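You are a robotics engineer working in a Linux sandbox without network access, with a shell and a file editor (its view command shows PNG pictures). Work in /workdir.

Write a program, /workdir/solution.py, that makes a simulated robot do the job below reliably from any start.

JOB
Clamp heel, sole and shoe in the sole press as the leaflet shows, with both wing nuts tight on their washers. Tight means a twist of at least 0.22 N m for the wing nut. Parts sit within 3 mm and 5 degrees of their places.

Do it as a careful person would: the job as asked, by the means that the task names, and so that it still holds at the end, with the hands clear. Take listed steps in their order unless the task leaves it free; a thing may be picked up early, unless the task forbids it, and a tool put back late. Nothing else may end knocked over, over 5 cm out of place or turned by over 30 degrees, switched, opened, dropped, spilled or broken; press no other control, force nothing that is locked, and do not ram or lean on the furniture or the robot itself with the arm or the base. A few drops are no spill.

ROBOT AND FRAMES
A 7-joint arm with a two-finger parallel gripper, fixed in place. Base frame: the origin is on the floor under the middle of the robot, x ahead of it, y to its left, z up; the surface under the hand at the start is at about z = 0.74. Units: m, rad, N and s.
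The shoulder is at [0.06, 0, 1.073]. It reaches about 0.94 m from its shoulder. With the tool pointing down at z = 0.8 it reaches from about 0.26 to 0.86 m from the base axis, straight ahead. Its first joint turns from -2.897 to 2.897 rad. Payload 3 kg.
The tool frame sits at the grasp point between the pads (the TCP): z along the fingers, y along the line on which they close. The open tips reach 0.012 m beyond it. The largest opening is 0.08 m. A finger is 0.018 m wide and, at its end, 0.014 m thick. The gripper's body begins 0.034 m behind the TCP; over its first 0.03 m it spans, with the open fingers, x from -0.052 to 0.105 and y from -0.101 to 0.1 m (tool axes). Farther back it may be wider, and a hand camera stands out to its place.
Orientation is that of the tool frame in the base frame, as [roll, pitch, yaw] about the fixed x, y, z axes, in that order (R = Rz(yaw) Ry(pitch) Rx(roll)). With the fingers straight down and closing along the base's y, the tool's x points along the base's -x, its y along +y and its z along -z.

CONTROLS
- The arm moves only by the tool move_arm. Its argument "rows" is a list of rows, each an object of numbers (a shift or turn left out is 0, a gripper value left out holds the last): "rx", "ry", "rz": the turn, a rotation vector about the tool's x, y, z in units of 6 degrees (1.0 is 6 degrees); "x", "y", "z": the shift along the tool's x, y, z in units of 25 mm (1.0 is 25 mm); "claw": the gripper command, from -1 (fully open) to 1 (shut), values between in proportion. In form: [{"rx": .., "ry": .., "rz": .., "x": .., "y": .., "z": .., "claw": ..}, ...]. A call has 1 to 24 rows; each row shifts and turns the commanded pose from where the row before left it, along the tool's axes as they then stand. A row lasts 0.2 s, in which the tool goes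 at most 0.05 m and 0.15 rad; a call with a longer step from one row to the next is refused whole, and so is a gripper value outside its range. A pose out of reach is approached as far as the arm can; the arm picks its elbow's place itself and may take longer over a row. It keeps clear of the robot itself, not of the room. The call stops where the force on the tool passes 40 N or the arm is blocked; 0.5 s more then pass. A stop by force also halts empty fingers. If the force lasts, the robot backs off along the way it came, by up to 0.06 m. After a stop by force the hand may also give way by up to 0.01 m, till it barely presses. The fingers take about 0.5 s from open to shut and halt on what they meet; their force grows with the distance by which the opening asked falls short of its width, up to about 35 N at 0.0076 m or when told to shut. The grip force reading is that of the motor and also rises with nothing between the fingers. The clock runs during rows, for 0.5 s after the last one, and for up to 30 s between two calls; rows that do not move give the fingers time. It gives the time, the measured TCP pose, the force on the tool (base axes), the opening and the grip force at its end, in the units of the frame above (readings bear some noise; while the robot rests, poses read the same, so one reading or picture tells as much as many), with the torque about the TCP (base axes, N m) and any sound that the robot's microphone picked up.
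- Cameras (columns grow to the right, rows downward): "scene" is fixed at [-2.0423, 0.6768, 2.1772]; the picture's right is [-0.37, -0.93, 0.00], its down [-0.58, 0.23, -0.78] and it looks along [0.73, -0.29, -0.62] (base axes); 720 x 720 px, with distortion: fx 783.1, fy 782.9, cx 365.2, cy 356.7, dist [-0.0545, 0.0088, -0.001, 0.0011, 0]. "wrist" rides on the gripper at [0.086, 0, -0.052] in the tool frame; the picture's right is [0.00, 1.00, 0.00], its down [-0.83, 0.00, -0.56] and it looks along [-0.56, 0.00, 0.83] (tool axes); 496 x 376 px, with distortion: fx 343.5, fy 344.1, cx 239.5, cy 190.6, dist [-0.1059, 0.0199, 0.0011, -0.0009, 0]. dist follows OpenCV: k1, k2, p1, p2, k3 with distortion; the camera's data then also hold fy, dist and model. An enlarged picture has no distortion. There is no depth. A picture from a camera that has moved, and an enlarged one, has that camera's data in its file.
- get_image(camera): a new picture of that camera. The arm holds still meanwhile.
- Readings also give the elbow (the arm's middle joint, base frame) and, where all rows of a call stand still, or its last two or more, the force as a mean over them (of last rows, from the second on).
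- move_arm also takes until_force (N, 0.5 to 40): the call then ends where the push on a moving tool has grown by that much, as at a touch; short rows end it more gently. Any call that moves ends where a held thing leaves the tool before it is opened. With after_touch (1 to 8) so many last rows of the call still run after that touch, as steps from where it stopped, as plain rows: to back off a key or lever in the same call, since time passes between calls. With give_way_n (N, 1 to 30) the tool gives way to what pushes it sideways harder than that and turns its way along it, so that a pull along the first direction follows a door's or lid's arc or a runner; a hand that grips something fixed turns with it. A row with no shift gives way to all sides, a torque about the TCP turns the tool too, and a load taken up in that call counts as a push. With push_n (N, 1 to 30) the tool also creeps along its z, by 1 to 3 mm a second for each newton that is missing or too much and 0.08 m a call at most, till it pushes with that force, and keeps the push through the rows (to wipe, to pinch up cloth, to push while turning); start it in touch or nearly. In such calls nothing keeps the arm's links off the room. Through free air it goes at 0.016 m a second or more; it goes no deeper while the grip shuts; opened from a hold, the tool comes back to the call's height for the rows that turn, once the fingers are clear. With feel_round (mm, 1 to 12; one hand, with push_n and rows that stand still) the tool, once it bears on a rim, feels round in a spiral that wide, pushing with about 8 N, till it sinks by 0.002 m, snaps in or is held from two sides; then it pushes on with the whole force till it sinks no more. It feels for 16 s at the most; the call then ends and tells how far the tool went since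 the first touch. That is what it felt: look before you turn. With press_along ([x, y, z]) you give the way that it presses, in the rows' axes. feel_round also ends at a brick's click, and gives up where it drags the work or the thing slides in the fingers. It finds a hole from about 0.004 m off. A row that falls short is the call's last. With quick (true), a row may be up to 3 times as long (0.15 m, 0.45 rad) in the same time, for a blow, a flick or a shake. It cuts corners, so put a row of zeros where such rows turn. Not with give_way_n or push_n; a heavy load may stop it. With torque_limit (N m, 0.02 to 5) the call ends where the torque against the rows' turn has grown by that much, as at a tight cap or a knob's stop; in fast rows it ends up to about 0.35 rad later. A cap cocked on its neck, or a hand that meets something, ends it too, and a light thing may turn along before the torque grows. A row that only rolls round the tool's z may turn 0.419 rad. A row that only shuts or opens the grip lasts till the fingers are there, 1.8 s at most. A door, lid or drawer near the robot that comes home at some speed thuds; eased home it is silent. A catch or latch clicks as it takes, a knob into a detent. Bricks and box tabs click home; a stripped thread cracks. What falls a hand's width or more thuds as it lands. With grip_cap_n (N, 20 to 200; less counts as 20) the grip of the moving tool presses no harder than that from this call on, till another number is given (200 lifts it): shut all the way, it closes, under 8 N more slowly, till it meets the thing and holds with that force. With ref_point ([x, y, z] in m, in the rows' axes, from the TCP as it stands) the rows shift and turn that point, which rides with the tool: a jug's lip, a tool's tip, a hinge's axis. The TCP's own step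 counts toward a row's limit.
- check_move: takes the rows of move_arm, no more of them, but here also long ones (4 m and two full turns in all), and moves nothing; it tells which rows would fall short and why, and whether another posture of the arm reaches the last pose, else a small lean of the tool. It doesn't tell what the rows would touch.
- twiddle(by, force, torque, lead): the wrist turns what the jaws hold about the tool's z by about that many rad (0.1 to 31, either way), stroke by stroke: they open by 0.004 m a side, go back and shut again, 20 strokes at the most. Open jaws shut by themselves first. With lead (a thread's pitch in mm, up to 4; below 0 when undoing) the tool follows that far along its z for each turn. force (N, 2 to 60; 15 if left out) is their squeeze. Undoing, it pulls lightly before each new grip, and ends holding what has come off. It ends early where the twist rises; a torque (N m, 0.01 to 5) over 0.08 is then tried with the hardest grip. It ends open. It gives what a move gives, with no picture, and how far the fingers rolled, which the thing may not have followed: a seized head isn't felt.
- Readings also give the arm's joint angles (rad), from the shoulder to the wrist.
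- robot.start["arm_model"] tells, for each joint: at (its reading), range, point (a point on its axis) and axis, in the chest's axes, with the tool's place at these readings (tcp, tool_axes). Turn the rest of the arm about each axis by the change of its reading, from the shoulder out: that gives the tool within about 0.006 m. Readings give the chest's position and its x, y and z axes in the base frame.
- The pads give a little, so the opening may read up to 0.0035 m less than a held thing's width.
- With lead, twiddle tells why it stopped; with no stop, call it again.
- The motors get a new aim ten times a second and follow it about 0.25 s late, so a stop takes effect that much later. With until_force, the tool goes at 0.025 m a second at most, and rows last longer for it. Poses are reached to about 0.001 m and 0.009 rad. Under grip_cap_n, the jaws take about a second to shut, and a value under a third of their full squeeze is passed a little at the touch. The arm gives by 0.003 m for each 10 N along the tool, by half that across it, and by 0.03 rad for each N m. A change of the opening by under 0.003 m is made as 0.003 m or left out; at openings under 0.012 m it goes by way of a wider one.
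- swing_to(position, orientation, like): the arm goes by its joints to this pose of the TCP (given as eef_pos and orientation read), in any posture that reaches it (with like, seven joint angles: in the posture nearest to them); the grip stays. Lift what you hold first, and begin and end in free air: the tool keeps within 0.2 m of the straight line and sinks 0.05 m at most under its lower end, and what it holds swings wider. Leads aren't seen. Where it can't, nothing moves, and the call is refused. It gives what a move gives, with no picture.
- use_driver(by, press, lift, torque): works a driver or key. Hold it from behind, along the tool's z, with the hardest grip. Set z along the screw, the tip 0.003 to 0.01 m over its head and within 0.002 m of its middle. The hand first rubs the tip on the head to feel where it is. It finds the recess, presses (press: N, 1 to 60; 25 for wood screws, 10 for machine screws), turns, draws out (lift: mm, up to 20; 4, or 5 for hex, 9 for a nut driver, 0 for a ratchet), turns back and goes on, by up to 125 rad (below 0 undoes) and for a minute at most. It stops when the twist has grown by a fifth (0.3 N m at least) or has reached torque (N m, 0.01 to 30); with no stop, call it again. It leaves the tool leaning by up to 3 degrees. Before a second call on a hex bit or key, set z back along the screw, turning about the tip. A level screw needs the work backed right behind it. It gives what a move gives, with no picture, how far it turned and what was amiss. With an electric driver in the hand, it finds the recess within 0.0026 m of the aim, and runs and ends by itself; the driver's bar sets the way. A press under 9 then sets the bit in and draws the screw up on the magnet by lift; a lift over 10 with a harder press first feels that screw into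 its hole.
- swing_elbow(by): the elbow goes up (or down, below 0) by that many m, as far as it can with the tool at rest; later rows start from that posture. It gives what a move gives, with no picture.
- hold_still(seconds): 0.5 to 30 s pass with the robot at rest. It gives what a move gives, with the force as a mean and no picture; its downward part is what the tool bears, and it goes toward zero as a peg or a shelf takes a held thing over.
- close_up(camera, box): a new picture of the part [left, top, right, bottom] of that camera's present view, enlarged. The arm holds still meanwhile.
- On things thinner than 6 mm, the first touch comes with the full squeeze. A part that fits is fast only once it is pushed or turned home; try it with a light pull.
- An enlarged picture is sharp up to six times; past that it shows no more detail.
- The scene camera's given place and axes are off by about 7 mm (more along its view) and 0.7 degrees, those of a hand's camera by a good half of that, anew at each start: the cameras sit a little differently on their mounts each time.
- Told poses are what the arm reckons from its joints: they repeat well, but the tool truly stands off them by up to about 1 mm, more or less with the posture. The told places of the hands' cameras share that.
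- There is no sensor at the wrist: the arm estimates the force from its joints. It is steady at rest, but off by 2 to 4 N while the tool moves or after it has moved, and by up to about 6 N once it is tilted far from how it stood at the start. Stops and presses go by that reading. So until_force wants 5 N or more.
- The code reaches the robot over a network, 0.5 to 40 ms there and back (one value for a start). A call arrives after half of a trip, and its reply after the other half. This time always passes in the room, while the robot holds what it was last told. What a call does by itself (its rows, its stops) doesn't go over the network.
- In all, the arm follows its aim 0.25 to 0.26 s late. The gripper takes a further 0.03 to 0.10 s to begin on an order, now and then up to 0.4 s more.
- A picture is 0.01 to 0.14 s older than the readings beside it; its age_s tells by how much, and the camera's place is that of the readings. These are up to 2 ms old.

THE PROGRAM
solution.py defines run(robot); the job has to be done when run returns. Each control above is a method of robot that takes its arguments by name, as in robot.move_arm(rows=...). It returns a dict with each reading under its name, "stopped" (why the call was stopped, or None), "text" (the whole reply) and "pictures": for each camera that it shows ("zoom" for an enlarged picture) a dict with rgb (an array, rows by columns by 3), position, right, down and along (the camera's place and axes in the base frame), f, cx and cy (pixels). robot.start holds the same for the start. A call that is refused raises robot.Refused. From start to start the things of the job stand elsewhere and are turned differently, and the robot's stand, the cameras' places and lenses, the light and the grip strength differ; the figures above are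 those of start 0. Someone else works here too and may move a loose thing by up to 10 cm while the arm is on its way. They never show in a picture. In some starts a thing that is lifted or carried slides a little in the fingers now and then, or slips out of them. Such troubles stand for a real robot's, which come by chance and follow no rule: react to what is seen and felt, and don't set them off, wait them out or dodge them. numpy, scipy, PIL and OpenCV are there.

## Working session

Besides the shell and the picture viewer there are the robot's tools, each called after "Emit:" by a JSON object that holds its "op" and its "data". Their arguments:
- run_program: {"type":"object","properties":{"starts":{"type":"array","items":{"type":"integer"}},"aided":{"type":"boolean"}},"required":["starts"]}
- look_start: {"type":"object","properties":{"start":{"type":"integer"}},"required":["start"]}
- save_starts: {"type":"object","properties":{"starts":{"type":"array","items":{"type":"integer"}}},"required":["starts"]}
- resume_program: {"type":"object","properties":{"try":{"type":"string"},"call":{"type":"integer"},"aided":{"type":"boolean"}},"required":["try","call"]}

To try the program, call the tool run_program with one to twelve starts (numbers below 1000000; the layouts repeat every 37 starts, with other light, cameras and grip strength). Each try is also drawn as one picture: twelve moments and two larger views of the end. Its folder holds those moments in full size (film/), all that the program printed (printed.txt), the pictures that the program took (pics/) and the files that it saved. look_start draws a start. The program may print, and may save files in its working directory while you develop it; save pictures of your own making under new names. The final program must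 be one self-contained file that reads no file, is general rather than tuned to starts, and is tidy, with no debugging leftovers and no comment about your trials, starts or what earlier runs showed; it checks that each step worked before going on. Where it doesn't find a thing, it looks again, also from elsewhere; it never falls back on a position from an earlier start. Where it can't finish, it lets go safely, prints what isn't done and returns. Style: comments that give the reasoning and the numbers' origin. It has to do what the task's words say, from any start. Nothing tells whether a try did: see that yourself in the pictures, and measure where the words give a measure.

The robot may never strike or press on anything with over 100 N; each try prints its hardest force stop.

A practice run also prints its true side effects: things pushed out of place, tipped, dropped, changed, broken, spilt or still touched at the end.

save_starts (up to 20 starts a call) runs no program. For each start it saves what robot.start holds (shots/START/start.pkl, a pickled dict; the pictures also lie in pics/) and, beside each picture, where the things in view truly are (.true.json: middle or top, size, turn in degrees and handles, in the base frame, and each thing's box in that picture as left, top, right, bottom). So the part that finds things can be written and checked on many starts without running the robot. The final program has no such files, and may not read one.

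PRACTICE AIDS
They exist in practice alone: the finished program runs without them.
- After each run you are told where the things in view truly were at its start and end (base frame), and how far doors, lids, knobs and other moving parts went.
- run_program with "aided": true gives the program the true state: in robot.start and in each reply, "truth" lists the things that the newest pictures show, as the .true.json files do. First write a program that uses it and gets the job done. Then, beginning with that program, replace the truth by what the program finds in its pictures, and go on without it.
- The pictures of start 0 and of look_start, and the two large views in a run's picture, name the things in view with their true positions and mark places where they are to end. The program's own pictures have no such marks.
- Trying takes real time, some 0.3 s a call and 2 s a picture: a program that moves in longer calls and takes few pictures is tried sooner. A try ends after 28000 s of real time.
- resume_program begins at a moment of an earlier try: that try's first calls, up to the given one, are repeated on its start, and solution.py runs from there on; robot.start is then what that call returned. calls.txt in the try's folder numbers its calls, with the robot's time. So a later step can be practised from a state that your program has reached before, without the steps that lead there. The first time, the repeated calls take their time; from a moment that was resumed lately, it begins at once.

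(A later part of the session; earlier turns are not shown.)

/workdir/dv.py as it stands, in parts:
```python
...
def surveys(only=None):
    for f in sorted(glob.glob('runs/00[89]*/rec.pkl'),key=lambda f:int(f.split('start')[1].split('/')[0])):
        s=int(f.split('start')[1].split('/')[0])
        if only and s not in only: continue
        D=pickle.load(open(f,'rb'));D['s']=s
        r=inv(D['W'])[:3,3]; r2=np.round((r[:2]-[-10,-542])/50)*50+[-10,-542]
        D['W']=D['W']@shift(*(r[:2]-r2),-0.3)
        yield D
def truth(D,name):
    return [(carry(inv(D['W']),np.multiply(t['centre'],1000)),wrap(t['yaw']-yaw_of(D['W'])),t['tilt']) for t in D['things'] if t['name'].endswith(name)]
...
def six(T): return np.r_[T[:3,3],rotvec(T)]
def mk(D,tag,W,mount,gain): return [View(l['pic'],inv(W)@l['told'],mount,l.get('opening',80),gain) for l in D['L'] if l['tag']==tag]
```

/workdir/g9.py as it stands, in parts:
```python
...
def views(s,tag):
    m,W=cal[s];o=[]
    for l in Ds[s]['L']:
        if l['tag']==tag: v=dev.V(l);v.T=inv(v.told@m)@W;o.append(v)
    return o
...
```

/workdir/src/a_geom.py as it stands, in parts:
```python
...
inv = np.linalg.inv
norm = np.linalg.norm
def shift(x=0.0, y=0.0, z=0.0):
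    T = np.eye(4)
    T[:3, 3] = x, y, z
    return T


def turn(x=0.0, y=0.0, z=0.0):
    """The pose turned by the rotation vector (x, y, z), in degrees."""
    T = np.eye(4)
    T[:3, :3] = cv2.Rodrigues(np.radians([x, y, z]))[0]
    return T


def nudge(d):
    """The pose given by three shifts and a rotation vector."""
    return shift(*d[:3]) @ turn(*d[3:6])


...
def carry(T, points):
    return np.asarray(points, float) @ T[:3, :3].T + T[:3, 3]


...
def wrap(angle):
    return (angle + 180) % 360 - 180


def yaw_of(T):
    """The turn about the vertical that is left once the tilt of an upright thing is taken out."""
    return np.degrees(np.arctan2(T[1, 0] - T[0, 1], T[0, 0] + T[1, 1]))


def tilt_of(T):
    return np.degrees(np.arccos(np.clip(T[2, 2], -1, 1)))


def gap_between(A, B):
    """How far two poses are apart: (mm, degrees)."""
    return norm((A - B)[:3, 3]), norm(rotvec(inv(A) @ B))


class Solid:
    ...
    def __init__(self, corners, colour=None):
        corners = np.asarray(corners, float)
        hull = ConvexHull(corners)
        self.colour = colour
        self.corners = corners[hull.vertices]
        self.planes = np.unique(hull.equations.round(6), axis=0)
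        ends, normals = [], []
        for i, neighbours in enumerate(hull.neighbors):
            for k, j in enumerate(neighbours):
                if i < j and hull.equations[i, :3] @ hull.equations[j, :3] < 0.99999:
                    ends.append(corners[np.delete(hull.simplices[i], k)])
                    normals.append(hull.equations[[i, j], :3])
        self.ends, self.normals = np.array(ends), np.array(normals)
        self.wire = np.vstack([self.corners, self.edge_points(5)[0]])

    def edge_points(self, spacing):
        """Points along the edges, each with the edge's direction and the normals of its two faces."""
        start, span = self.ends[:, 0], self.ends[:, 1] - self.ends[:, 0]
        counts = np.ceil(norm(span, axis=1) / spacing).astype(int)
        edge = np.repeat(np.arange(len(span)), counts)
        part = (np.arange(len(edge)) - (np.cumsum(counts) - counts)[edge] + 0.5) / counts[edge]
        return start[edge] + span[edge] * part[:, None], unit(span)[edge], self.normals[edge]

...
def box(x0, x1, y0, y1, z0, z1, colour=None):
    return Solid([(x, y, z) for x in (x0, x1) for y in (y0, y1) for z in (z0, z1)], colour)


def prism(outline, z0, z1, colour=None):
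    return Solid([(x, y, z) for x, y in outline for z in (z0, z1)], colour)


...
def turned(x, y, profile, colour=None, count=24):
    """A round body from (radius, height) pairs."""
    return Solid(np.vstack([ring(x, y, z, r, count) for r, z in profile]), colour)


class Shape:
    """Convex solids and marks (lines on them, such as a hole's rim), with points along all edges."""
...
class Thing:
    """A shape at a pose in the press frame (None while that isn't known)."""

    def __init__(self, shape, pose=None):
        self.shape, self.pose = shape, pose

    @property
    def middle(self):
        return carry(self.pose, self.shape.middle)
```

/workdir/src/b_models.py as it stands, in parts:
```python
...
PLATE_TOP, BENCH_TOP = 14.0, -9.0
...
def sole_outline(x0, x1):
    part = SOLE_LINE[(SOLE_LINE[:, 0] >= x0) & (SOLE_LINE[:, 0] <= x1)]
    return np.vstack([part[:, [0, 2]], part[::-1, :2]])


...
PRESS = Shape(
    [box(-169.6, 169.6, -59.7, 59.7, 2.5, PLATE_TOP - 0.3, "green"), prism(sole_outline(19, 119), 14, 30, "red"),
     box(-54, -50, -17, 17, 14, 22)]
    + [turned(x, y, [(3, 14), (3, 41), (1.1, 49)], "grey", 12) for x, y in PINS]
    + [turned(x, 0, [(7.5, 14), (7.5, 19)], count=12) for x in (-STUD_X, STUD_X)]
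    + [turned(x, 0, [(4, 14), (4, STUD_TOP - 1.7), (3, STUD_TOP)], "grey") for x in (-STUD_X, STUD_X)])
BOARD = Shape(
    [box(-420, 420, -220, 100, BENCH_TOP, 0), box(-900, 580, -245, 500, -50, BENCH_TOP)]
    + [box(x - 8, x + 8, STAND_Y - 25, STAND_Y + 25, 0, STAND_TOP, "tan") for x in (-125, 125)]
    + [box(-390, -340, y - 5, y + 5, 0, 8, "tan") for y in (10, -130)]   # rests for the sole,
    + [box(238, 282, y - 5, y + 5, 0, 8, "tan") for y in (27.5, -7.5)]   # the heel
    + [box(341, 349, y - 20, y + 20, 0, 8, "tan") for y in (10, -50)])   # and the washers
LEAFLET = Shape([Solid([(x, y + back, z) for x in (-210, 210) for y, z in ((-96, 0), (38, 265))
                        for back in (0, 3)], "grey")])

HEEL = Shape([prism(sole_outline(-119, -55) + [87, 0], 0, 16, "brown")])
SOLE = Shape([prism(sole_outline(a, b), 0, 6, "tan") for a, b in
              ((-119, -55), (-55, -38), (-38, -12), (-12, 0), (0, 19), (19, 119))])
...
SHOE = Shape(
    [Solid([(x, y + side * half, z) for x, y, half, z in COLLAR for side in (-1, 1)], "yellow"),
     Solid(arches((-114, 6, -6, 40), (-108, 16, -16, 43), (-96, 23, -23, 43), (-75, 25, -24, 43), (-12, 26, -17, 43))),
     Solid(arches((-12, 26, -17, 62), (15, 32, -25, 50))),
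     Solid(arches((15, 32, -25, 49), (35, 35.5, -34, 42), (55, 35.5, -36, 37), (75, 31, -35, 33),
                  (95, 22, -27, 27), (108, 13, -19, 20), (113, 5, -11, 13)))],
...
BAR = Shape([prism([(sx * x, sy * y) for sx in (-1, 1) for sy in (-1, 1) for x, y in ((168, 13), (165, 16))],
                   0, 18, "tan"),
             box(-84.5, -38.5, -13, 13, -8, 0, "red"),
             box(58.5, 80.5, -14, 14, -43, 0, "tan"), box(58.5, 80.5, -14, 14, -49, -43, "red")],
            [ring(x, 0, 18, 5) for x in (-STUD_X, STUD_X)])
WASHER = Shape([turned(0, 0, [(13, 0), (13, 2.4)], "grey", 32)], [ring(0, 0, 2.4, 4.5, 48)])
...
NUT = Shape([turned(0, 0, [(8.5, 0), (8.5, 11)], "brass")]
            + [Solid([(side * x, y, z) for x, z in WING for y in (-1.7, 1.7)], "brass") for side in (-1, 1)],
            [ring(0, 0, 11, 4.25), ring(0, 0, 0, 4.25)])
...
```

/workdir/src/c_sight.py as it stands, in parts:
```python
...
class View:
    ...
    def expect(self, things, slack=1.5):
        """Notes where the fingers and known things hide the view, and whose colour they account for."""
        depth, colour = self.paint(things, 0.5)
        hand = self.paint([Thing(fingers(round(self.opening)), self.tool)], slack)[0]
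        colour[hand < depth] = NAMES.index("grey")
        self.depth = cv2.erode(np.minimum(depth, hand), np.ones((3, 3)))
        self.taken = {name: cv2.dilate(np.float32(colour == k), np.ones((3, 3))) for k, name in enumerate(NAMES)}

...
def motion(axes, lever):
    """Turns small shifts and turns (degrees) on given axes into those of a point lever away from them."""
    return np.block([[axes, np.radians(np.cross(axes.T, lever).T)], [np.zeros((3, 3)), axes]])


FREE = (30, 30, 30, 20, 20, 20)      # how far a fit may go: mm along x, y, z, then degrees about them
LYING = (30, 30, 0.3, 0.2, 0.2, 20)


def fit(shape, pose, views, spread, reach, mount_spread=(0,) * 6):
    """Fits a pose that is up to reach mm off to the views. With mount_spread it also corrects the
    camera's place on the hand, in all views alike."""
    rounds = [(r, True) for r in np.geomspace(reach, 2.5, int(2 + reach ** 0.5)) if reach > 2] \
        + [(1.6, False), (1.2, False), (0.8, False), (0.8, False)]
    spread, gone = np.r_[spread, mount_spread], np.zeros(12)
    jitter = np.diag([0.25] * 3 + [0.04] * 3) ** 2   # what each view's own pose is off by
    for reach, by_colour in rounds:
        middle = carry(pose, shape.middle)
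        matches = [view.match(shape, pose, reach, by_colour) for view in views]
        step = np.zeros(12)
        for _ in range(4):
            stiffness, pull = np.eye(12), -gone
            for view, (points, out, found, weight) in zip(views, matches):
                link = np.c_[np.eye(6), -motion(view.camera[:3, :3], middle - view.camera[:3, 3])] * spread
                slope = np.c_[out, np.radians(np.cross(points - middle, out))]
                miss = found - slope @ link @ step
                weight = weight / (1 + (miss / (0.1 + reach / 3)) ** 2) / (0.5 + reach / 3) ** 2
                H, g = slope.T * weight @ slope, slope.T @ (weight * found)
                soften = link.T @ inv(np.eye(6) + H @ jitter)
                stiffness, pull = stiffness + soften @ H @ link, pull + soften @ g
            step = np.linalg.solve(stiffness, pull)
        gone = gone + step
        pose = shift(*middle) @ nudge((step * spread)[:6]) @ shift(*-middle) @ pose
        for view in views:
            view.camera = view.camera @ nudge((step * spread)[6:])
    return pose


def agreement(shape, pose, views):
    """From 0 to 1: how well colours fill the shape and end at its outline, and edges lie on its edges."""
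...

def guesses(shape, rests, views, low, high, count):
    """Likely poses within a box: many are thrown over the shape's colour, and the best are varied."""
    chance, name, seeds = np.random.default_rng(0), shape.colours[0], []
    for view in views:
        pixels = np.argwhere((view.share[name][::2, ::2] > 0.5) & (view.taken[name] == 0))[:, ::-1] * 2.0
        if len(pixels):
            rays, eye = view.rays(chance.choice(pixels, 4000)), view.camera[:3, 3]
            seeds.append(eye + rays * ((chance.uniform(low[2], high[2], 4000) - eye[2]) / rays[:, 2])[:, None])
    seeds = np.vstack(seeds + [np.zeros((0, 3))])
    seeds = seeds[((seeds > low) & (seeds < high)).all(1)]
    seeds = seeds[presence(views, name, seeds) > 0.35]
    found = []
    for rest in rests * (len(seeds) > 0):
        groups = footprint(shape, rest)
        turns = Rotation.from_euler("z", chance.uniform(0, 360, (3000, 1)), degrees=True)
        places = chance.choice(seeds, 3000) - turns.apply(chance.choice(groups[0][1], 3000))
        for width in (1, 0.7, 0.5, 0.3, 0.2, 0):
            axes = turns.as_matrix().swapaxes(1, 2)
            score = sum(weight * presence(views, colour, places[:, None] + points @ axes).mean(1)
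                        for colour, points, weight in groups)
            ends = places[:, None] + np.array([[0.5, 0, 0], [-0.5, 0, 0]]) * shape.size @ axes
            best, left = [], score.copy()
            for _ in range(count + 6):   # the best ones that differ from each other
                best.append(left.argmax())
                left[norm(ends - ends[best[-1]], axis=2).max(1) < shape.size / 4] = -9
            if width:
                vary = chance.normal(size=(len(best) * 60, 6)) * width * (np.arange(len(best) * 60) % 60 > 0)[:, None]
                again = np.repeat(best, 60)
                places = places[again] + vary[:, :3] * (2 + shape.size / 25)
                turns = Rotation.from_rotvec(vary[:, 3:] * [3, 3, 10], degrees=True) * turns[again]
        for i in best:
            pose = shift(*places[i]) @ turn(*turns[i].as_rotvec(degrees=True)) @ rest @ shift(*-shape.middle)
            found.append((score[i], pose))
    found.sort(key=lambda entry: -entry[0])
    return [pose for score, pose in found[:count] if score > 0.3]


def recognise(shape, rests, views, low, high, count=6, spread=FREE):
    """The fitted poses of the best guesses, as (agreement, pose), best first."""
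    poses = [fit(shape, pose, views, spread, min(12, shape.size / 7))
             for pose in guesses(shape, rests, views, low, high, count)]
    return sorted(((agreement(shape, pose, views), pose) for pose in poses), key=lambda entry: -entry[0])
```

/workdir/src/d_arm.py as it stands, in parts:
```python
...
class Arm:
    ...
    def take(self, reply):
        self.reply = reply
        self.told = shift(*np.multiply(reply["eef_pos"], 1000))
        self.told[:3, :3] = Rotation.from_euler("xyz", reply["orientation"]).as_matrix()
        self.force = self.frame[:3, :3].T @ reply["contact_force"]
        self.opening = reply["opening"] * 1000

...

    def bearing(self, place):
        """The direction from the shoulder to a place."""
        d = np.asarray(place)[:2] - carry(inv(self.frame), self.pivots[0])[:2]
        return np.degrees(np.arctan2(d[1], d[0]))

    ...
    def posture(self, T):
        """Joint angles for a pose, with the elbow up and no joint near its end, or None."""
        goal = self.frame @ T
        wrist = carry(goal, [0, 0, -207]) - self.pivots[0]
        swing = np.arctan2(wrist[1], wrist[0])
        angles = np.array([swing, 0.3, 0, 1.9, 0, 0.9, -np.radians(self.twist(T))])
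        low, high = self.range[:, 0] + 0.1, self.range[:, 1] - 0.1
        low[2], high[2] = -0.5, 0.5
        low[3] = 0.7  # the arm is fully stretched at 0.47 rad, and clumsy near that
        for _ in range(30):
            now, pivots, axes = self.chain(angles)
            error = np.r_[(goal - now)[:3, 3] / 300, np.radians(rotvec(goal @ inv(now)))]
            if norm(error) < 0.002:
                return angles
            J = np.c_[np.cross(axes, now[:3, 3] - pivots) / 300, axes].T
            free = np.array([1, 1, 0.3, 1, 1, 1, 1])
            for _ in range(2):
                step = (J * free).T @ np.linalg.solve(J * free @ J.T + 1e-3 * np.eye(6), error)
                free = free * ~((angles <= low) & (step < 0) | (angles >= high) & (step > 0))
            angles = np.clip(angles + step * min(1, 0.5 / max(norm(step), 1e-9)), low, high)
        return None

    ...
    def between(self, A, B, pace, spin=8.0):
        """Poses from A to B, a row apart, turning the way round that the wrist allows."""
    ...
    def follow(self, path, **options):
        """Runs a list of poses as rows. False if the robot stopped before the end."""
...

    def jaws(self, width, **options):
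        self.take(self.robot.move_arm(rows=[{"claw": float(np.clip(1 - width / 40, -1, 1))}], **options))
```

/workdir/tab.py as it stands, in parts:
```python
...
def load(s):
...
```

View /workdir/m.png

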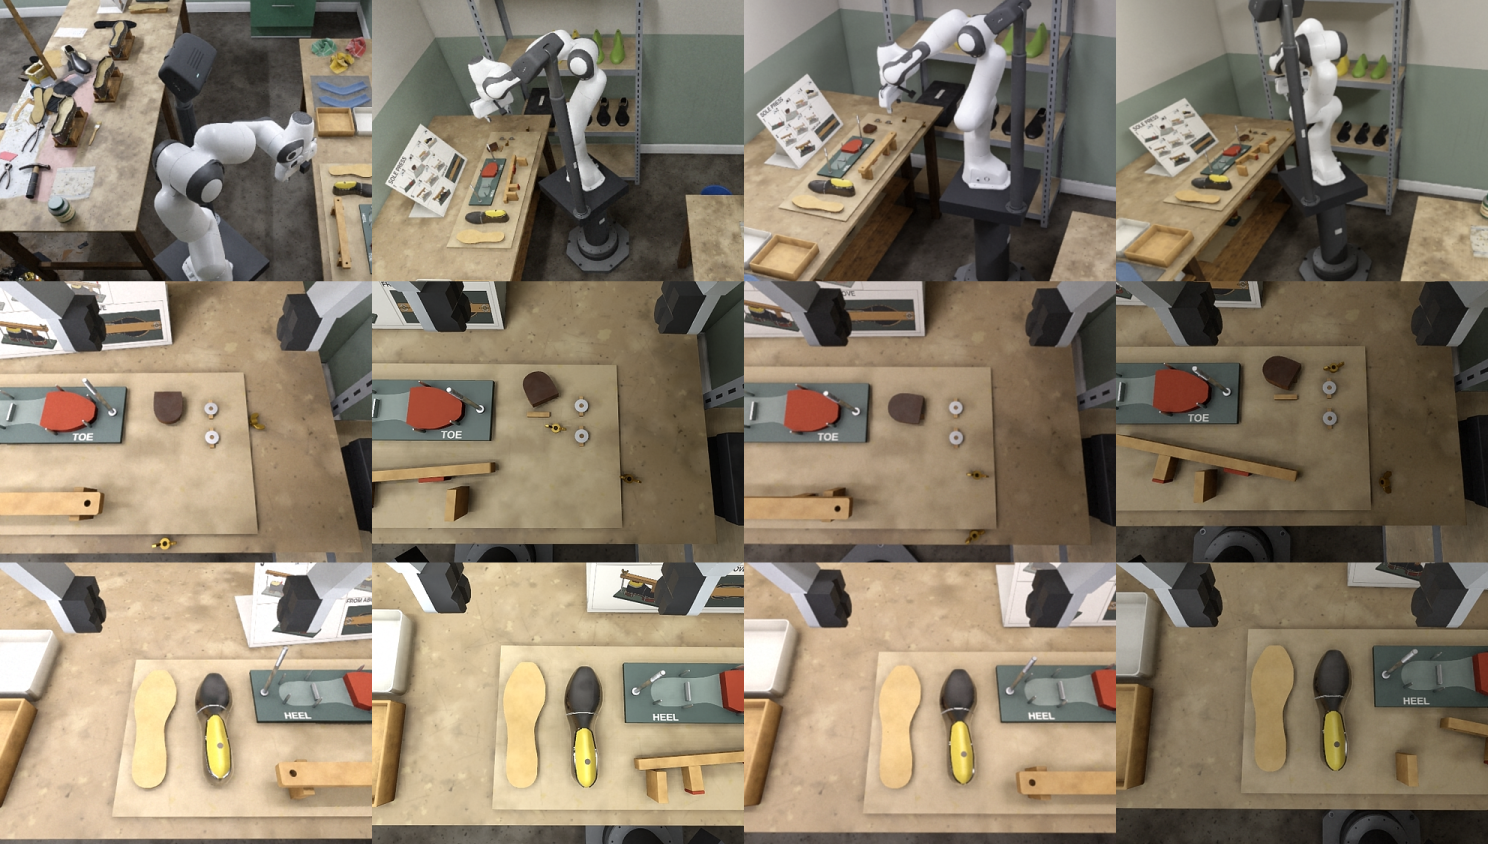

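```bash
cd /workdir && python - <<'E'
s=open('src/b_models.py').read()
s=s.replace("""HEEL = Shape([prism(sole_outline(-119, -55) + [87, 0], 0, 16, "brown")])""",
"""HEEL = Shape(prism(sole_outline(-119, -55) + [87, 0], *layer) for layer in ((15.7, 16, "brown"), (0, 15.7, "tan")))""")
s=s.replace("""    [box(-420, 420, -220, 100, BENCH_TOP, 0), box(-900, 580, -245, 500, -50, BENCH_TOP)]
""","""    [box(-420, 420, -220, 100, BENCH_TOP, 0), box(-700, 580, -245, 500, -50, BENCH_TOP)]
""")
s=s.replace("""LEAFLET = Shape(""","""# The hand stays off the trays beside the board, the shelves past the bench and the robot's own column.
KEEP_OUT = Shape([box(-700, -515, -245, 200, BENCH_TOP, 50), box(630, 700, -400, 400, -50, 600)])
COLUMN = Shape([turned(0, 0, [(105, -350), (105, 80)], count=12)])
LEAFLET = Shape(""")
open('src/b_models.py','w').write(s)

s=open('src/c_sight.py').read()
s=s.replace('''def fit(shape, pose, views, spread, reach, mount_spread=(0,) * 6):
    """Fits a pose that is up to reach mm off to the views. With mount_spread it also corrects the
    camera's place on the hand, in all views alike."""''','''def fit(shape, pose, views, spread, reach, mount_spread=(0,) * 6, about=None):
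    """Fits a pose that is up to reach mm off to the views. The spread counts on the axes of about, if
    given. With mount_spread it also corrects the camera's place on the hand, in all views alike."""''')
s=s.replace('''        matches = [view.match''','''        axes = shift(*middle) if about is None else about
        own = motion(axes[:3, :3], middle - axes[:3, 3])
        matches = [view.match''')
s=s.replace("np.c_[np.eye(6), -motion","np.c_[own, -motion")
s=s.replace("pose = shift(*middle) @ nudge((step * spread)[:6]) @ shift(*-middle) @ pose","pose = axes @ nudge((step * spread)[:6]) @ inv(axes) @ pose")
s=s.replace('''        pixels = np.argwhere((view.share[name][::2, ::2] > 0.5) & (view.taken[name] == 0))[:, ::-1] * 2.0
        if len(pixels):
            rays, eye = view.rays(chance.choice(pixels, 4000)), view.camera[:3, 3]
''','''        mask = (view.share[name][::2, ::2] > 0.5) & (view.taken[name] == 0)
        if mask.any():
            # A patch counts no more than the shape could cover, so that large ones don't take all throws.
            eye, patch = view.camera[:3, 3], cv2.connectedComponents(np.uint8(mask))[1][mask]
            odds = 1 / np.maximum(np.bincount(patch)[patch], 0.1 * (shape.size * view.f / eye[2]) ** 2)
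            rays = view.rays(chance.choice(np.argwhere(mask)[:, ::-1] * 2.0, 4000, p=odds / odds.sum()))
''')
s=s.replace('''def recognise(shape, rests, views, low, high, count=6, spread=FREE):
    """The fitted poses of the best guesses, as (agreement, pose), best first."""
    poses = [fit(shape, pose, views, spread, min(12, shape.size / 7))
             for pose in guesses(shape, rests, views, low, high, count)]
    return sorted(((agreement(shape, pose, views), pose) for pose in poses), key=lambda entry: -entry[0])
''','''def best_of(shape, poses, views):
    """The pose that agrees best, as (agreement, pose)."""
    return max(((agreement(shape, pose, views), pose) for pose in poses), key=lambda entry: entry[0],
               default=(0.0, None))


def recognise(shape, rests, views, low, high, spread=FREE, hints=()):
    """Finds a shape within a box, as (agreement, pose). Hints are poses to try besides the guesses."""
    reach = min(12, shape.size / 7)
    poses = [fit(shape, pose, views, spread, reach) for pose in guesses(shape, rests, views, low, high, 6)]
    poses += [fit(shape, pose, views, spread, far) for pose in hints for far in (2, reach)]
    pose = best_of(shape, poses, views)[1]
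    if pose is None:
        return 0.0, None
    # Most of the parts look much alike when turned end for end.
    twin = pose @ shift(*shape.middle) @ turn(z=180) @ shift(*-shape.middle)
    return best_of(shape, [pose, fit(shape, pose, views, spread, 2), fit(shape, twin, views, spread, reach)], views)
''')
open('src/c_sight.py','w').write(s)
E
cat > t2.py <<'E'
from dv import *
cal=pickle.load(open('cals2.pkl','rb'));I=np.eye(4)
NR=[I,turn(x=35),turn(y=35),turn(y=19)@turn(x=90),turn(y=-19)@turn(x=90),turn(x=118)]
K=[('shoe',SHOE,[I],'shoe'),('bar',BAR,[I,turn(y=-12),turn(x=90),turn(x=-90)],'bar'),('sole',SOLE,[I],None),('block',HEEL,[I],'block'),('washer',WASHER,[I],'washer'),('washer',WASHER,[I],None),('nut',NUT,NR,'nut'),('nut',NUT,NR,None)]
def err(D,n,sh,r):
    a,T=r
    if T is None: return 'NONE'
    c=carry(T,sh.middle);p,y,t=min(truth(D,n),key=lambda q:norm(q[0]-c))
    dy=wrap(np.degrees(np.arctan2(T[1,0],T[0,0]))-y);dy=wrap(2*dy)/2 if n=='nut' else 0 if n=='washer' else dy
    return '%.2f(%.1f,%.0f,%.0f)'%(a,norm(c-p),dy,tilt_of(T)-t) if norm(c-p)<50 else '%.2f(X%s)'%(a,c.round())
if __name__=='__main__':
  for D in surveys([int(a) for a in sys.argv[1:]]):
    W,m,g=cal[D['s']];known=[Thing(PRESS,I),Thing(BOARD,I)];top=mk(D,'top',W,m,g);t=time.time();o=o2=''
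    lv=top+mk(D,'search',W,m,g)[1:]
    for v in lv: v.expect(known)
    a,T=recognise(LEAFLET,[I],lv,(-400,110,0),(400,400,250),(40,40,10,.1,.1,20));o+='L%.2f%s'%(a,six(T).round() if a else '')
    if a: known.append(Thing(LEAFLET,T))
    for n,sh,rests,tag in K:
        for v in top: v.expect(known)
        r=recognise(sh,rests,top,(-510,-245,-8),(570,200,90));o+=' '+n[:3]+' '+err(D,n,sh,r)
        vs=mk(D,tag,W,m,g)
        for v in vs: v.expect(known)
        for k in range(len(vs)//2):
            p=truth(D,n)[k][0];h=sh.size/2+20;r2=recognise(sh,rests,vs[2*k:2*k+2],(p[0]-h,p[1]-h,-8),(p[0]+h,p[1]+h,90));o2+=' '+n[:3]+' '+err(D,n,sh,r2)
        if r[0]: known.append(Thing(sh,r[1]))
    print(D['s'],o,'\n    ',o2,'%.0fs'%(time.time()-t))
E
export OMP_NUM_THREADS=1 OPENBLAS_NUM_THREADS=1; (python t2.py 1 3 4 7 9 10 11 > /tmp/a & python t2.py 12 13 16 17 24 25 26 30 > /tmp/b; wait; cat /tmp/a /tmp/b)
```

```text
1 L0.71[ 12. 283. -25.  -6.   5.  -8.] sho 0.81(1.3,0,2) bar 0.89(0.7,0,-0) sol 0.88(1.4,0,1) blo 0.81(1.2,0,1) was 0.71(5.3,0,2) was 0.86(2.9,0,8) nut 0.75(8.8,1,0) nut 0.65(1.8,0,1) 
      sho 0.84(2.2,0,1) bar 0.93(0.8,0,-0) blo 0.86(0.8,0,1) was 0.82(1.0,0,1) nut 0.81(2.2,0,-0) nut 0.81(0.9,-0,0) 11s
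3 L0.00 sho 0.73(1.5,0,3) bar 0.94(0.7,-0,1) sol 0.81(2.4,0,4) blo 0.79(1.0,0,2) was 0.78(1.1,0,3) was 0.64(22.8,0,12) nut 0.75(2.3,0,-2) nut 0.75(0.3,0,1) 
      sho 0.74(0.6,0,2) bar 0.93(0.6,0,0) blo 0.87(2.1,-0,0) was 0.80(0.8,0,0) nut 0.74(0.7,0,1) nut 0.86(0.8,0,-0) 11s
4 L0.77[ -3. 245. -10.   2.   2.   1.] sho 0.80(1.1,0,3) bar 0.86(1.2,0,0) sol 0.86(1.8,-0,1) blo 0.75(1.5,-0,0) was 0.84(1.1,0,2) was 0.83(1.5,0,5) nut 0.73(1.1,2,1) nut 0.63(10.4,0,-7) 
      sho 0.82(0.4,0,1) bar 0.85(1.0,0,0) blo 0.80(1.1,-0,0) was 0.84(1.1,0,1) nut 0.82(1.4,1,-1) nut 0.82(0.8,0,0) 11s
7 L0.71[ 92. 207. -23.  -1.   0.  -2.] sho 0.86(0.9,0,3) bar 0.88(3.3,-0,2) sol 0.90(1.5,-0,1) blo 0.79(0.7,-0,0) was 0.83(1.0,0,4) was 0.79(24.1,0,12) nut 0.80(1.0,-0,0) nut 0.69(0.2,-0,1) 
      sho 0.80(0.8,0,1) bar 0.93(0.4,-0,0) blo 0.89(2.0,-0,0) was 0.82(1.1,0,1) nut 0.78(2.1,-1,-0) nut 0.84(0.5,-0,1) 11s
9 L0.73[-83. 256. -50.   1.   0. -11.] sho 0.79(2.5,0,3) bar 0.90(1.7,0,1) sol 0.89(2.0,0,0) blo 0.81(1.2,-0,2) was 0.80(19.3,0,13) was 0.79(1.5,0,16) nut 0.71(4.6,1,2) nut 0.66(3.0,0,-0) 
      sho 0.80(1.7,0,1) bar 0.91(1.0,0,0) blo 0.84(0.8,0,1) was 0.81(1.0,0,1) nut 0.80(1.6,0,0) nut 0.82(0.8,0,1) 12s
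10 L0.66[ 45. 244.   1.   1.  -1. -13.] sho 0.79(1.3,-0,3) bar 0.89(1.1,-0,-0) sol 0.92(1.0,0,1) blo 0.84(0.9,0,-1) was 0.85(2.6,0,11) was 0.83(21.5,0,14) nut 0.70(1.1,-0,2) nut 0.68(0.9,1,3) 
      sho 0.78(0.9,0,1) bar 0.89(1.5,-0,-0) blo 0.83(2.1,0,-0) was 0.82(0.5,0,1) nut 0.78(1.4,-0,0) nut 0.78(0.4,0,0) 12s
11 L0.68[-78. 279.   2.   8.  -3.  -1.] sho 0.80(2.0,-0,3) bar 0.85(2.5,0,2) sol 0.86(1.3,0,5) blo 0.83(1.4,-0,0) was 0.82(1.8,0,12) was 0.78(22.4,0,15) nut 0.67(7.2,-0,2) nut 0.64(1.1,-1,2) 
      sho 0.81(1.6,0,2) bar 0.86(0.7,0,-0) blo 0.86(1.7,-0,1) was 0.82(1.0,0,1) nut 0.81(1.4,-1,-1) nut 0.84(0.4,-0,0) 12s
12 L0.79[100. 253.  -2.  -1.   2.  -5.] sho 0.89(1.0,-0,3) bar 0.95(0.7,-0,0) sol 0.86(1.7,0,5) blo 0.80(0.7,-0,1) was 0.90(2.4,0,17) was 0.84(0.2,0,4) nut 0.55(6.8,-1,-107) nut 0.71(0.6,0,1) 
      sho 0.86(1.1,0,1) bar 0.93(0.5,-0,0) blo 0.89(1.2,0,1) was 0.82(0.8,0,1) nut 0.80(0.3,-1,0) nut 0.84(0.8,0,0) 11s
13 L0.47[ 98. 261. -40.   3.  -8.  -2.] sho 0.83(1.2,0,3) bar 0.90(2.0,-0,-0) sol 0.88(1.3,-0,0) blo 0.75(1.6,-0,2) was 0.73(5.9,0,2) was 0.86(1.1,0,4) nut 0.63(7.0,-4,-101) nut 0.70(2.0,-0,1) 
      sho 0.80(0.6,0,1) bar 0.87(1.6,-0,0) blo 0.84(1.0,-0,1) was 0.83(0.4,0,1) nut 0.82(0.5,-0,0) nut 0.85(0.6,0,0) 12s
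16 L0.64[ 78. 236. -19.   6.  -0.  -4.] sho 0.81(2.5,-0,3) bar 0.90(1.6,-0,1) sol 0.86(2.7,-0,1) blo 0.76(1.0,-0,2) was 0.78(2.0,0,17) was 0.79(19.1,0,15) nut 0.73(1.5,-1,5) nut 0.67(0.6,0,2) 
      sho 0.81(0.9,0,1) bar 0.92(0.7,-0,0) blo 0.82(0.7,-0,1) was 0.83(0.4,0,0) nut 0.76(0.3,-0,0) nut 0.83(1.2,-0,0) 11s
17 L0.54[-57. 231. -15.   8.   0.  -1.] sho 0.85(4.0,0,1) bar 0.88(1.1,-0,0) sol 0.88(1.7,-0,2) blo 0.84(0.7,0,-1) was 0.86(0.2,0,10) was 0.79(13.9,0,13) nut 0.73(0.7,1,1) nut 0.67(2.4,0,1) 
      sho 0.85(2.0,-0,1) bar 0.93(0.6,-0,0) blo 0.80(1.3,-0,-1) was 0.82(1.1,0,0) nut 0.84(0.5,0,0) nut 0.82(0.9,0,1) 11s
24 L0.80[ 85. 249.   3.   7.  -0.  -1.] sho 0.85(1.2,0,2) bar 0.90(0.7,-0,0) sol 0.90(0.5,0,1) blo 0.85(0.9,-0,0) was 0.79(0.7,0,5) was 0.79(0.7,0,2) nut 0.70(2.6,1,1) nut 0.73(0.9,-0,3) 
      sho 0.82(1.3,0,1) bar 0.92(1.8,-0,-0) blo 0.87(1.6,-0,-0) was 0.82(0.3,0,1) nut 0.85(0.4,0,0) nut 0.83(0.5,-0,0) 12s
25 L0.55[ 143.  206.  -38.   -5.   -0. -158.] sho 0.88(2.1,0,1) bar 0.91(0.9,-0,1) sol 0.89(1.9,-0,1) blo 0.83(0.9,1,0) was 0.80(2.3,0,13) was 0.80(24.9,0,15) nut 0.76(1.3,0,5) nut 0.72(1.1,1,1) 
      sho 0.84(1.6,-0,1) bar 0.94(0.4,0,0) blo 0.87(0.7,1,-0) was 0.80(1.5,0,0) nut 0.85(1.2,-1,1) nut 0.84(1.6,0,0) 12s
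26 L0.65[ 58. 265. -13.   7.   2.   7.] sho 0.72(1.8,-0,4) bar 0.85(0.7,-1,0) sol 0.86(1.6,0,4) blo 0.75(1.8,-0,1) was 0.84(2.2,0,14) was 0.81(1.0,0,1) nut 0.66(0.4,0,5) nut 0.57(12.0,0,6) 
      sho 0.78(0.3,0,2) bar 0.89(1.0,-1,0) blo 0.88(1.4,0,1) was 0.83(0.8,0,1) nut 0.76(1.0,0,0) nut 0.77(1.1,0,0) 12s
30 L0.66[  9. 301. -40.  -5.  -0.  -2.] sho 0.81(1.3,0,3) bar 0.89(1.4,-0,-1) sol 0.91(1.2,0,1) blo 0.84(0.6,-0,0) was 0.87(1.0,0,4) was 0.56(10.9,0,5) nut 0.72(1.3,-1,1) nut 0.72(4.4,0,-0) 
      sho 0.79(1.2,0,1) bar 0.88(1.1,-0,0) blo 0.83(1.3,-0,1) was 0.82(0.9,0,1) nut 0.83(1.1,0,0) nut 0.83(1.1,0,0) 11s
```

```bash
cd /workdir && python - <<'E'
s=open('src/c_sight.py').read()
s=s.replace('''def guesses(shape, rests, views, low, high, count):
''','''def guesses(shape, rests, views, low, high, floor, count=6):
''')
s=s.replace('''        for width in (1, 0.7, 0.5, 0.3, 0.2, 0):
''','''        loose = np.ones(6)
        if floor is not None:
            places[:, 2], loose[2:5] = floor + shape.middle[2], 0
        for width in (1, 0.7, 0.5, 0.3, 0.2, 0):
''')
s=s.replace('''                vary = chance.normal(size=(len(best) * 60, 6)) * width * (np.arange(len(best) * 60) % 60 > 0)[:, None]
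                again = np.repeat(best, 60)
''','''                again = np.repeat(best, 60)
                vary = chance.normal(size=(len(again), 6)) * width * loose
                vary[::60] = 0
''')
s=s.replace('''def recognise(shape, rests, views, low, high, spread=FREE, hints=()):
    """Finds a shape within a box, as (agreement, pose). Hints are poses to try besides the guesses."""
    reach = min(12, shape.size / 7)
    poses = [fit(shape, pose, views, spread, reach) for pose in guesses(shape, rests, views, low, high, 6)]
''','''def recognise(shape, rests, views, low, high, floor=None, hints=()):
    """Finds a shape within a box, as (agreement, pose). With floor, it stands upright at that height.
    Hints are poses to try besides the guesses."""
    reach, spread = min(12, shape.size / 7), FREE if floor is None else STANDING
    poses = [fit(shape, pose, views, spread, reach) for pose in guesses(shape, rests, views, low, high, floor)]
''')
s=s.replace("LYING = (30, 30, 0.3, 0.2, 0.2, 20)","STANDING = (30, 30, 3, 0, 0, 20)")
open('src/c_sight.py','w').write(s)

s=open('src/a_geom.py').read()
s+='''

def placed(things):
    """The things' solids in the press frame, as (points on the edges, planes, lowest and highest corner)."""
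    bodies = []
    for thing in things:
        back = inv(thing.pose)
        for solid in thing.shape.solids:
            corners = carry(thing.pose, solid.corners)
            bodies.append((thing.pose @ solid.wire, solid.planes @ back, corners.min(0), corners.max(0)))
    return bodies


def clearance(bodies, others, least=60.0):
    """The smallest gap between two lists of placed solids (never too much), up to least."""
    low, high = np.array([other[2] for other in others]), np.array([other[3] for other in others])
    apart = np.array([np.maximum(low - body[3], body[2] - high).max(1) for body in bodies])
    for i, j in zip(*np.unravel_index(apart.argsort(None), apart.shape)):
        if apart[i, j] >= least:
            break
        gap = min((others[j][1] @ bodies[i][0]).max(0).min(), (bodies[i][1] @ others[j][0]).max(0).min())
        least = min(least, max(gap, apart[i, j]))
    return least
'''
s=s.replace("self.wire = np.vstack([self.corners, self.edge_points(5)[0]])","self.wire = np.insert(np.vstack([self.corners, self.edge_points(5)[0]]), 3, 1, axis=1).T")
s=s.replace('''def gap_between(A, B):''','''def upright(T):
    return shift(*T[:3, 3]) @ turn(z=yaw_of(T))


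def gap_between(A, B):''')
open('src/a_geom.py','w').write(s)

s=open('src/d_arm.py').read()
s=s.replace('''        low[3] = 0.7  # the arm is fully stretched at 0.47 rad, and clumsy near that
''','''        low[3], low[5] = 0.7, 0.35  # elbow and wrist are stretched at 0.47 and 0 rad, and clumsy near that
        low[4], high[4] = -1.9, 1.9
''')
s=s[:s.index("    def jaws(")]+'''    def trim(self, T):
        """Takes out what a move has left between the readings and the pose T."""
        for _ in range(3):
            off, askew = gap_between(self.pose, T)
            if off > 0.25 or askew > 0.1:
                self.aim = self.told.copy()
                self.follow(self.between(self.pose, T, 10) + [T])
        self.aim = self.told.copy()

    def jaws(self, *widths):
        self.take(self.robot.move_arm(rows=[{"claw": float(np.clip(1 - w / 40, -1, 1))} for w in widths]))

    def feel(self, width):
        """Presses down lightly and feels round for a hole."""
        down = -self.told[2, :3]
        self.take(self.robot.move_arm(rows=[{}] * 4, push_n=8, feel_round=width, press_along=down.tolist()))
        self.aim = self.told.copy()

    def rest_up(self, seconds=0.5):
        self.take(self.robot.hold_still(seconds=seconds))

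    def raise_elbow(self):
        """The elbow wanders off to one side while the wrist rolls, and that uses up the wrist's range."""
        angles = self.posture(self.target)
        if angles is not None and abs(angles - self.reply["joint angles"]).max() > 0.6:
            orientation = Rotation.from_matrix(self.aim[:3, :3]).as_euler("xyz")
            self.take(self.robot.swing_to(position=(self.aim[:3, 3] / 1000).tolist(),
                                          orientation=orientation.tolist(), like=angles.tolist()))
'''
s=s.replace('''        d = np.asarray(place)[:2] - carry(inv(self.frame), self.pivots[0])[:2]
''','''        d = np.asarray(place)[:2] - self.shoulder[:2]
''').replace('''    def bearing(self''','''    @property
    def shoulder(self):
        return carry(inv(self.frame), self.pivots[1])

    def bearing(self''')
open('src/d_arm.py','w').write(s)
E
python - <<'E'
import pickle,numpy as np
S=pickle.load(open('/workdir/shots/2/start.pkl','rb'));m=S['arm_model']
for k in m: print(k,np.round(m[k],3).tolist() if not isinstance(m[k],str) else m[k])
print([k for k in S]);print({k:v for k,v in S['pictures']['wrist'].items() if k!='rgb'})
E
cat solution.py; cat runs/014_start2/printed.txt | head -60; head -c 1500 runs/014_start2/calls.txt
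```

```text
at [0.988, -0.802, -0.522, 2.67, -0.39, 1.227, 0.745]
range [[-2.862, 2.862], [-1.728, 1.728], [-2.862, 2.862], [0.105, 3.037], [-2.862, 2.862], [-0.576, 3.124], [-3.648, 2.077]]
point [[0.06, 0.0, 0.0], [0.06, 0.0, 0.0], [-0.065, -0.19, 0.22], [-0.003, -0.171, 0.271], [0.302, 0.069, 0.214], [0.302, 0.069, 0.214], [0.367, 0.129, 0.107]]
axis [[0.0, 0.0, 1.0], [-0.835, 0.55, 0.0], [-0.396, -0.6, 0.695], [-0.534, 0.766, 0.358], [0.692, 0.639, -0.336], [-0.678, 0.735, -0.0], [0.001, 0.0, -1.0]]
import sys; sys.path.insert(0,"/workdir")
from aid import *
def run(robot):
    S=Aid(robot,pickle.load(open('/workdir/runs/013_start2/rec.pkl','rb'))['W']);A=S.A
    def roll(deg,step,dz=0,**o):
        n=int(np.ceil(abs(deg)/step));A.take(robot.move_arm(rows=[dict(rz=deg/n/6,z=dz/n/25)]*n,**o));A.aim=A.told.copy()
    try:
        roll(270,15,push_n=5,torque_limit=0.25);S.say('first');S.shot('n','nut')
        for i in range(20):
            A.jaws(52);roll(-180,23);A.jaws(0);S.say('shut')
            roll(180,8,**(dict(push_n=4) if i<2 else dict(dz=0.625)),torque_limit=0.25);S.say('turn');S.shot('n','nut')
            if A.reply['stopped']: print(A.reply['text']);break
        for i in range(12):
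            roll(4,2);A.take(robot.hold_still(seconds=1));S.say('tight');S.shot('n','nut')
            if abs(A.reply['moment'][2])>0.8: break
        A.jaws(52);S.say('open');S.up(240);S.shot('end','')
    finally: S.save()
first 179.9 [150.1   0.3 156.9] h-11.9 F [-1.6 -2.1  1.8] M 0.01 open 16.0 q3 -0.557 
n [([150.0, -0.2, 153.3], -11, 0), ([285.1, 82.6, 11.3], 46, 0)]
shut 183.9 [149.9   0.3 155.5] h168.3 F [-0.7 -1.6  0. ] M 0.03 open 16.0 q3 -0.061 
turn 189.0 [149.5   0.2 154.8] h-12.0 F [-2.2 -2.2  5.6] M -0.06 open 16.0 q3 -0.457 
n [([150.0, -0.2, 152.3], 169, 0), ([285.1, 82.6, 11.3], 46, 0)]
shut 193.7 [150.3   0.3 153.1] h168.3 F [ 0.3 -2.1 -0.8] M -0.09 open 16.0 q3 0.014 
turn 201.6 [149.5   0.8 152.6] h-12.1 F [-3.4 -4.4  5. ] M 0.06 open 16.0 q3 -0.387 
n [([150.0, -0.2, 152.3], -11, 0), ([285.1, 82.6, 11.3], 46, 0)]
shut 206.4 [149.9   0.3 150.7] h168.2 F [-0.6 -2.1 -0.3] M -0.03 open 16.0 q3 0.079 
turn 212.3 [149.7   0.5 150.3] h-12.0 F [ 0.1 -1.9  0.5] M -0.01 open 16.0 q3 -0.365 
n [([150.0, -0.2, 151.3], 168, 0), ([285.1, 82.6, 11.3], 46, 0)]
shut 216.4 [149.9   0.3 150.6] h168.0 F [ 0.7 -2.7 -0.8] M -0.03 open 16.0 q3 0.096 
turn 222.3 [149.8   0.2 150. ] h-12.1 F [-1.1  0.6  0.2] M -0.05 open 16.0 q3 -0.361 
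n [([150.0, -0.2, 151.3], -12, 0), ([285.1, 82.6, 11.3], 46, 0)]
shut 226.3 [150.   -0.  150.7] h167.9 F [-0.4 -0.2  0.6] M 0.01 open 16.0 q3 0.099 
turn 231.8 [149.7   0.3 150. ] h-12.3 F [-0.6 -1.8 -1.2] M 0.07 open 16.0 q3 -0.347 
n [([150.0, -0.2, 150.3], 168, 0), ([285.1, 82.6, 11.3], 46, 0)]
shut 235.8 [149.9   0.1 151. ] h167.8 F [ 0.5 -0.5  0.4] M 0.06 open 16.0 q3 0.079 
turn 241.0 [149.9   0.1 150.1] h-12.6 F [-0.4 -0.3  1.1] M -0.07 open 16.0 q3 -0.374 
n [([150.0, -0.2, 149.3], -12, 0), ([285.1, 82.6, 11.3], 46, 0)]
shut 245.0 [150.2  -0.2 150.5] h167.8 F [-0.2 -1.2  1.3] M -0.09 open 16.0 q3 0.084 
turn 251.8 [149.6   0.1 149.9] h-12.5 F [-1.9 -0.6 -1.7] M 0.07 open 16.0 q3 -0.372 
n [([150.0, -0.2, 149.3], 168, 0), ([285.1, 82.6, 11.3], 46, 0)]
shut 255.8 [150.   -0.  150.7] h167.8 F [-0.7 -2.3  0.4] M 0.03 open 16.0 q3 0.093 
turn 260.9 [149.9   0.1 150.1] h-12.7 F [-1.8 -0.3  0.6] M -0.1 open 16.0 q3 -0.354 
n [([150.0, -0.2, 148.3], -13, 0), ([285.1, 82.6, 11.3], 46, 0)]
shut 265.0 [149.5   0.3 150.7] h167.6 F [-1.1 -3.5 -1.1] M 0.07 open 16.0 q3 0.105 
turn 270.1 [150.2  -0.  150.2] h-12.7 F [-0.1  0.1  0.4] M 0.01 open 16.0 q3 -0.386 
n [([150.0, -0.2, 147.3], 167, 0), ([285.1, 82.6, 11.3], 46, 0)]
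shut 274.4 [149.9  -0.1 151.2] h167.5 F [-0.9 -1.1 -0.8] M -0.05 open 16.0 q3 0.084 
turn 279.5 [149.9  -0.1 150.3] h-12.6 F [-0.4 -1.6  0.8] M 0.05 open 16.0 q3 -0.365 
n [([150.0, -0.2, 147.3], -13, 0), ([285.1, 82.6, 11.3], 46, 0)]
shut 283.9 [149.8   0.1 150.7] h167.5 F [-0.1 -1.  -0.6] M -0.05 open 16.0 q3 0.098 
turn 289.9 [150.1  -0.2 150.1] h-12.9 F [-0.6 -1.6 -0.1] M -0.1 open 16.0 q3 -0.356 
n [([150.0, -0.2, 146.3], 167, 0), ([285.1, 82.6, 11.3], 46, 0)]
shut 293.9 [150.   -0.2 150.9] h167.3 F [ 0.3 -2.7  0.9] M 0.02 open 16.0 q3 0.103 
turn 299.0 [149.8   0.1 149.9] h-12.9 F [-0.1 -1.6  0. ] M -0.04 open 16.0 q3 -0.344 
n [([150.0, -0.2, 145.3], -13, 0), ([285.1, 82.6, 11.3], 46, 0)]
shut 303.0 [149.9  -0.1 150.8] h167.1 F [-0.8 -3.5 -0.9] M 0.02 open 16.0 q3 0.119 
turn 308.1 [150.2  -0.  150.1] h-12.9 F [-0.5 -1.9  0.5] M -0.06 open 16.0 q3 -0.374 
n [([150.0, -0.2, 145.3], 167, 0), ([285.1, 82.6, 11.3], 46, 0)]
shut 312.2 [149.9   0.1 150.5] h167.2 F [-0.7 -2.7 -1.1] M -0.04 open 16.0 q3 0.089 
turn 318.5 [150.1   0.1 149.8] h-13.1 F [ 0.1 -0.1 -0.9] M 0.04 open 16.0 q3 -0.367 
n [([150.0, -0.2, 144.3], -13, 0), ([285.1, 82.6, 11.3], 46, 0)]
shut 322.5 [150.1   0.1 150.5] h167.1 F [-0.1 -3.5 -0.1] M -0.02 open 15.6 q3 0.089 
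turn 328.0 [150.2   0.1 149.9] h-13.3 F [-3.  -2.7  0.8] M -0.04 open 15.6 q3 -0.367 
n [([150.0, -0.2, 144.3], 166, 0), ([285.1, 82.6, 11.3], 46, 0)]
shut 332.2 [149.9   0.2 150.6] h167.1 F [-2.  -1.8  0.9] M -0.02 open 15.6 q3 0.093 
turn 337.8 [150.    0.1 150.1] h-13.3 F [-0.1 -1.5  1. ] M 0.04 open 15.6 q3 -0.363 
n [([150.0, -0.2, 143.3], -14, 0), ([285.1, 82.6, 11.3], 46, 0)]
shut 341.8 [149.9   0.1 150.6] h166.8 F [-0.1 -2.8  0.8] M -0.03 open 15.6 q3 0.093 
turn 344.7 [149.9   0.2 150.4] h97.4 F [-1.  -0.3  1.3] M -0.06 open 14.8 q3 -0.059 stopped in row 10: the torque grew by the amount asked; the 
n [([150.0, -0.2, 143.3], -56, 0), ([285.1, 82.6, 11.3], 46, 0)]
time: 344.7
eef_pos: [0.5672, 0.2703, 0.8991]
orientation: [3.142, 0.0, -2.227]
contact_force: [-0.9, 0.5, 1.3]
moment: [-0.03, -0.09, -0.06]
opening: 0.0148
grasp_force: 44.0
1 0.9 s move_arm
2 1.9 s move_arm
3 4.4 s swing_to
4 6.0 s move_arm
5 6.0 s close_up
6 7.5 s move_arm
7 8.9 s move_arm
8 9.9 s move_arm
9 11.4 s move_arm
10 15.9 s move_arm
11 15.9 s close_up
12 18.7 s move_arm
13 18.7 s close_up
14 19.6 s move_arm
15 20.8 s move_arm
16 22.3 s move_arm
17 22.3 s close_up
18 23.1 s move_arm
19 28.0 s swing_to
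20 29.5 s move_arm
21 29.5 s close_up
22 31.0 s move_arm
23 32.5 s move_arm
24 33.4 s move_arm
25 34.9 s move_arm
26 38.7 s move_arm
27 38.7 s close_up
28 42.5 s move_arm
29 42.5 s close_up
30 43.4 s move_arm
31 44.5 s move_arm
32 46.0 s move_arm
33 46.0 s close_up
34 46.8 s move_arm
35 49.0 s swing_to
36 50.5 s move_arm
37 50.5 s close_up
38 52.0 s move_arm
39 53.8 s move_arm
40 54.7 s move_arm
41 56.2 s move_arm
42 60.4 s move_arm
43 60.4 s close_up
44 62.0 s move_arm
45 71.8 s move_arm
46 71.8 s close_up
47 72.7 s move_arm
48 73.8 s move_arm
49 75.2 s move_arm
50 75.2 s close_up
51 76.1 s move_arm
52 78.3 s swing_to
53 79.8 s move_arm
54 81.6 s move_arm
55 83.2 s move_arm
56 83.9 s move_arm
57 84.7 s swing_to
58 86.0 s move_arm
59 86.0 s close_up
60 87.5 s move_arm
61 89.0 s move_arm
62 89.9 s move_arm
63 91.4 s move_arm
64 95.6 s move_arm
65 95.6 s close_up
66 98.3 s move_arm
67 98.4 s close_up
68 99.3 s move_arm
69 100.4 s move_arm
70 101.5 s move_arm
71 101.6 s close_up
72 102.5 s move_arm
73 104.2 s swing_to
74 105.5 s move_arm
75 105.5 s close_up
76 107.0 s move_arm
77 108.5 s move_arm
78 109.4 s move_arm
79 110.7 s move_arm
80 11Traceback (most recent call last):
  File "<stdin>", line 3, in <module>
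    return _wrapfunc(a, 'round', decimals=decimals, out=out)
    return _wrapit(obj, method, *args, **kwds)
    result = getattr(arr, method)(*args, **kwds)
numpy._core._exceptions._UFuncOutputCastingError: Cannot cast ufunc 'multiply' output from dtype('float64') to dtype('bool') with casting rule 'same_kind'
```

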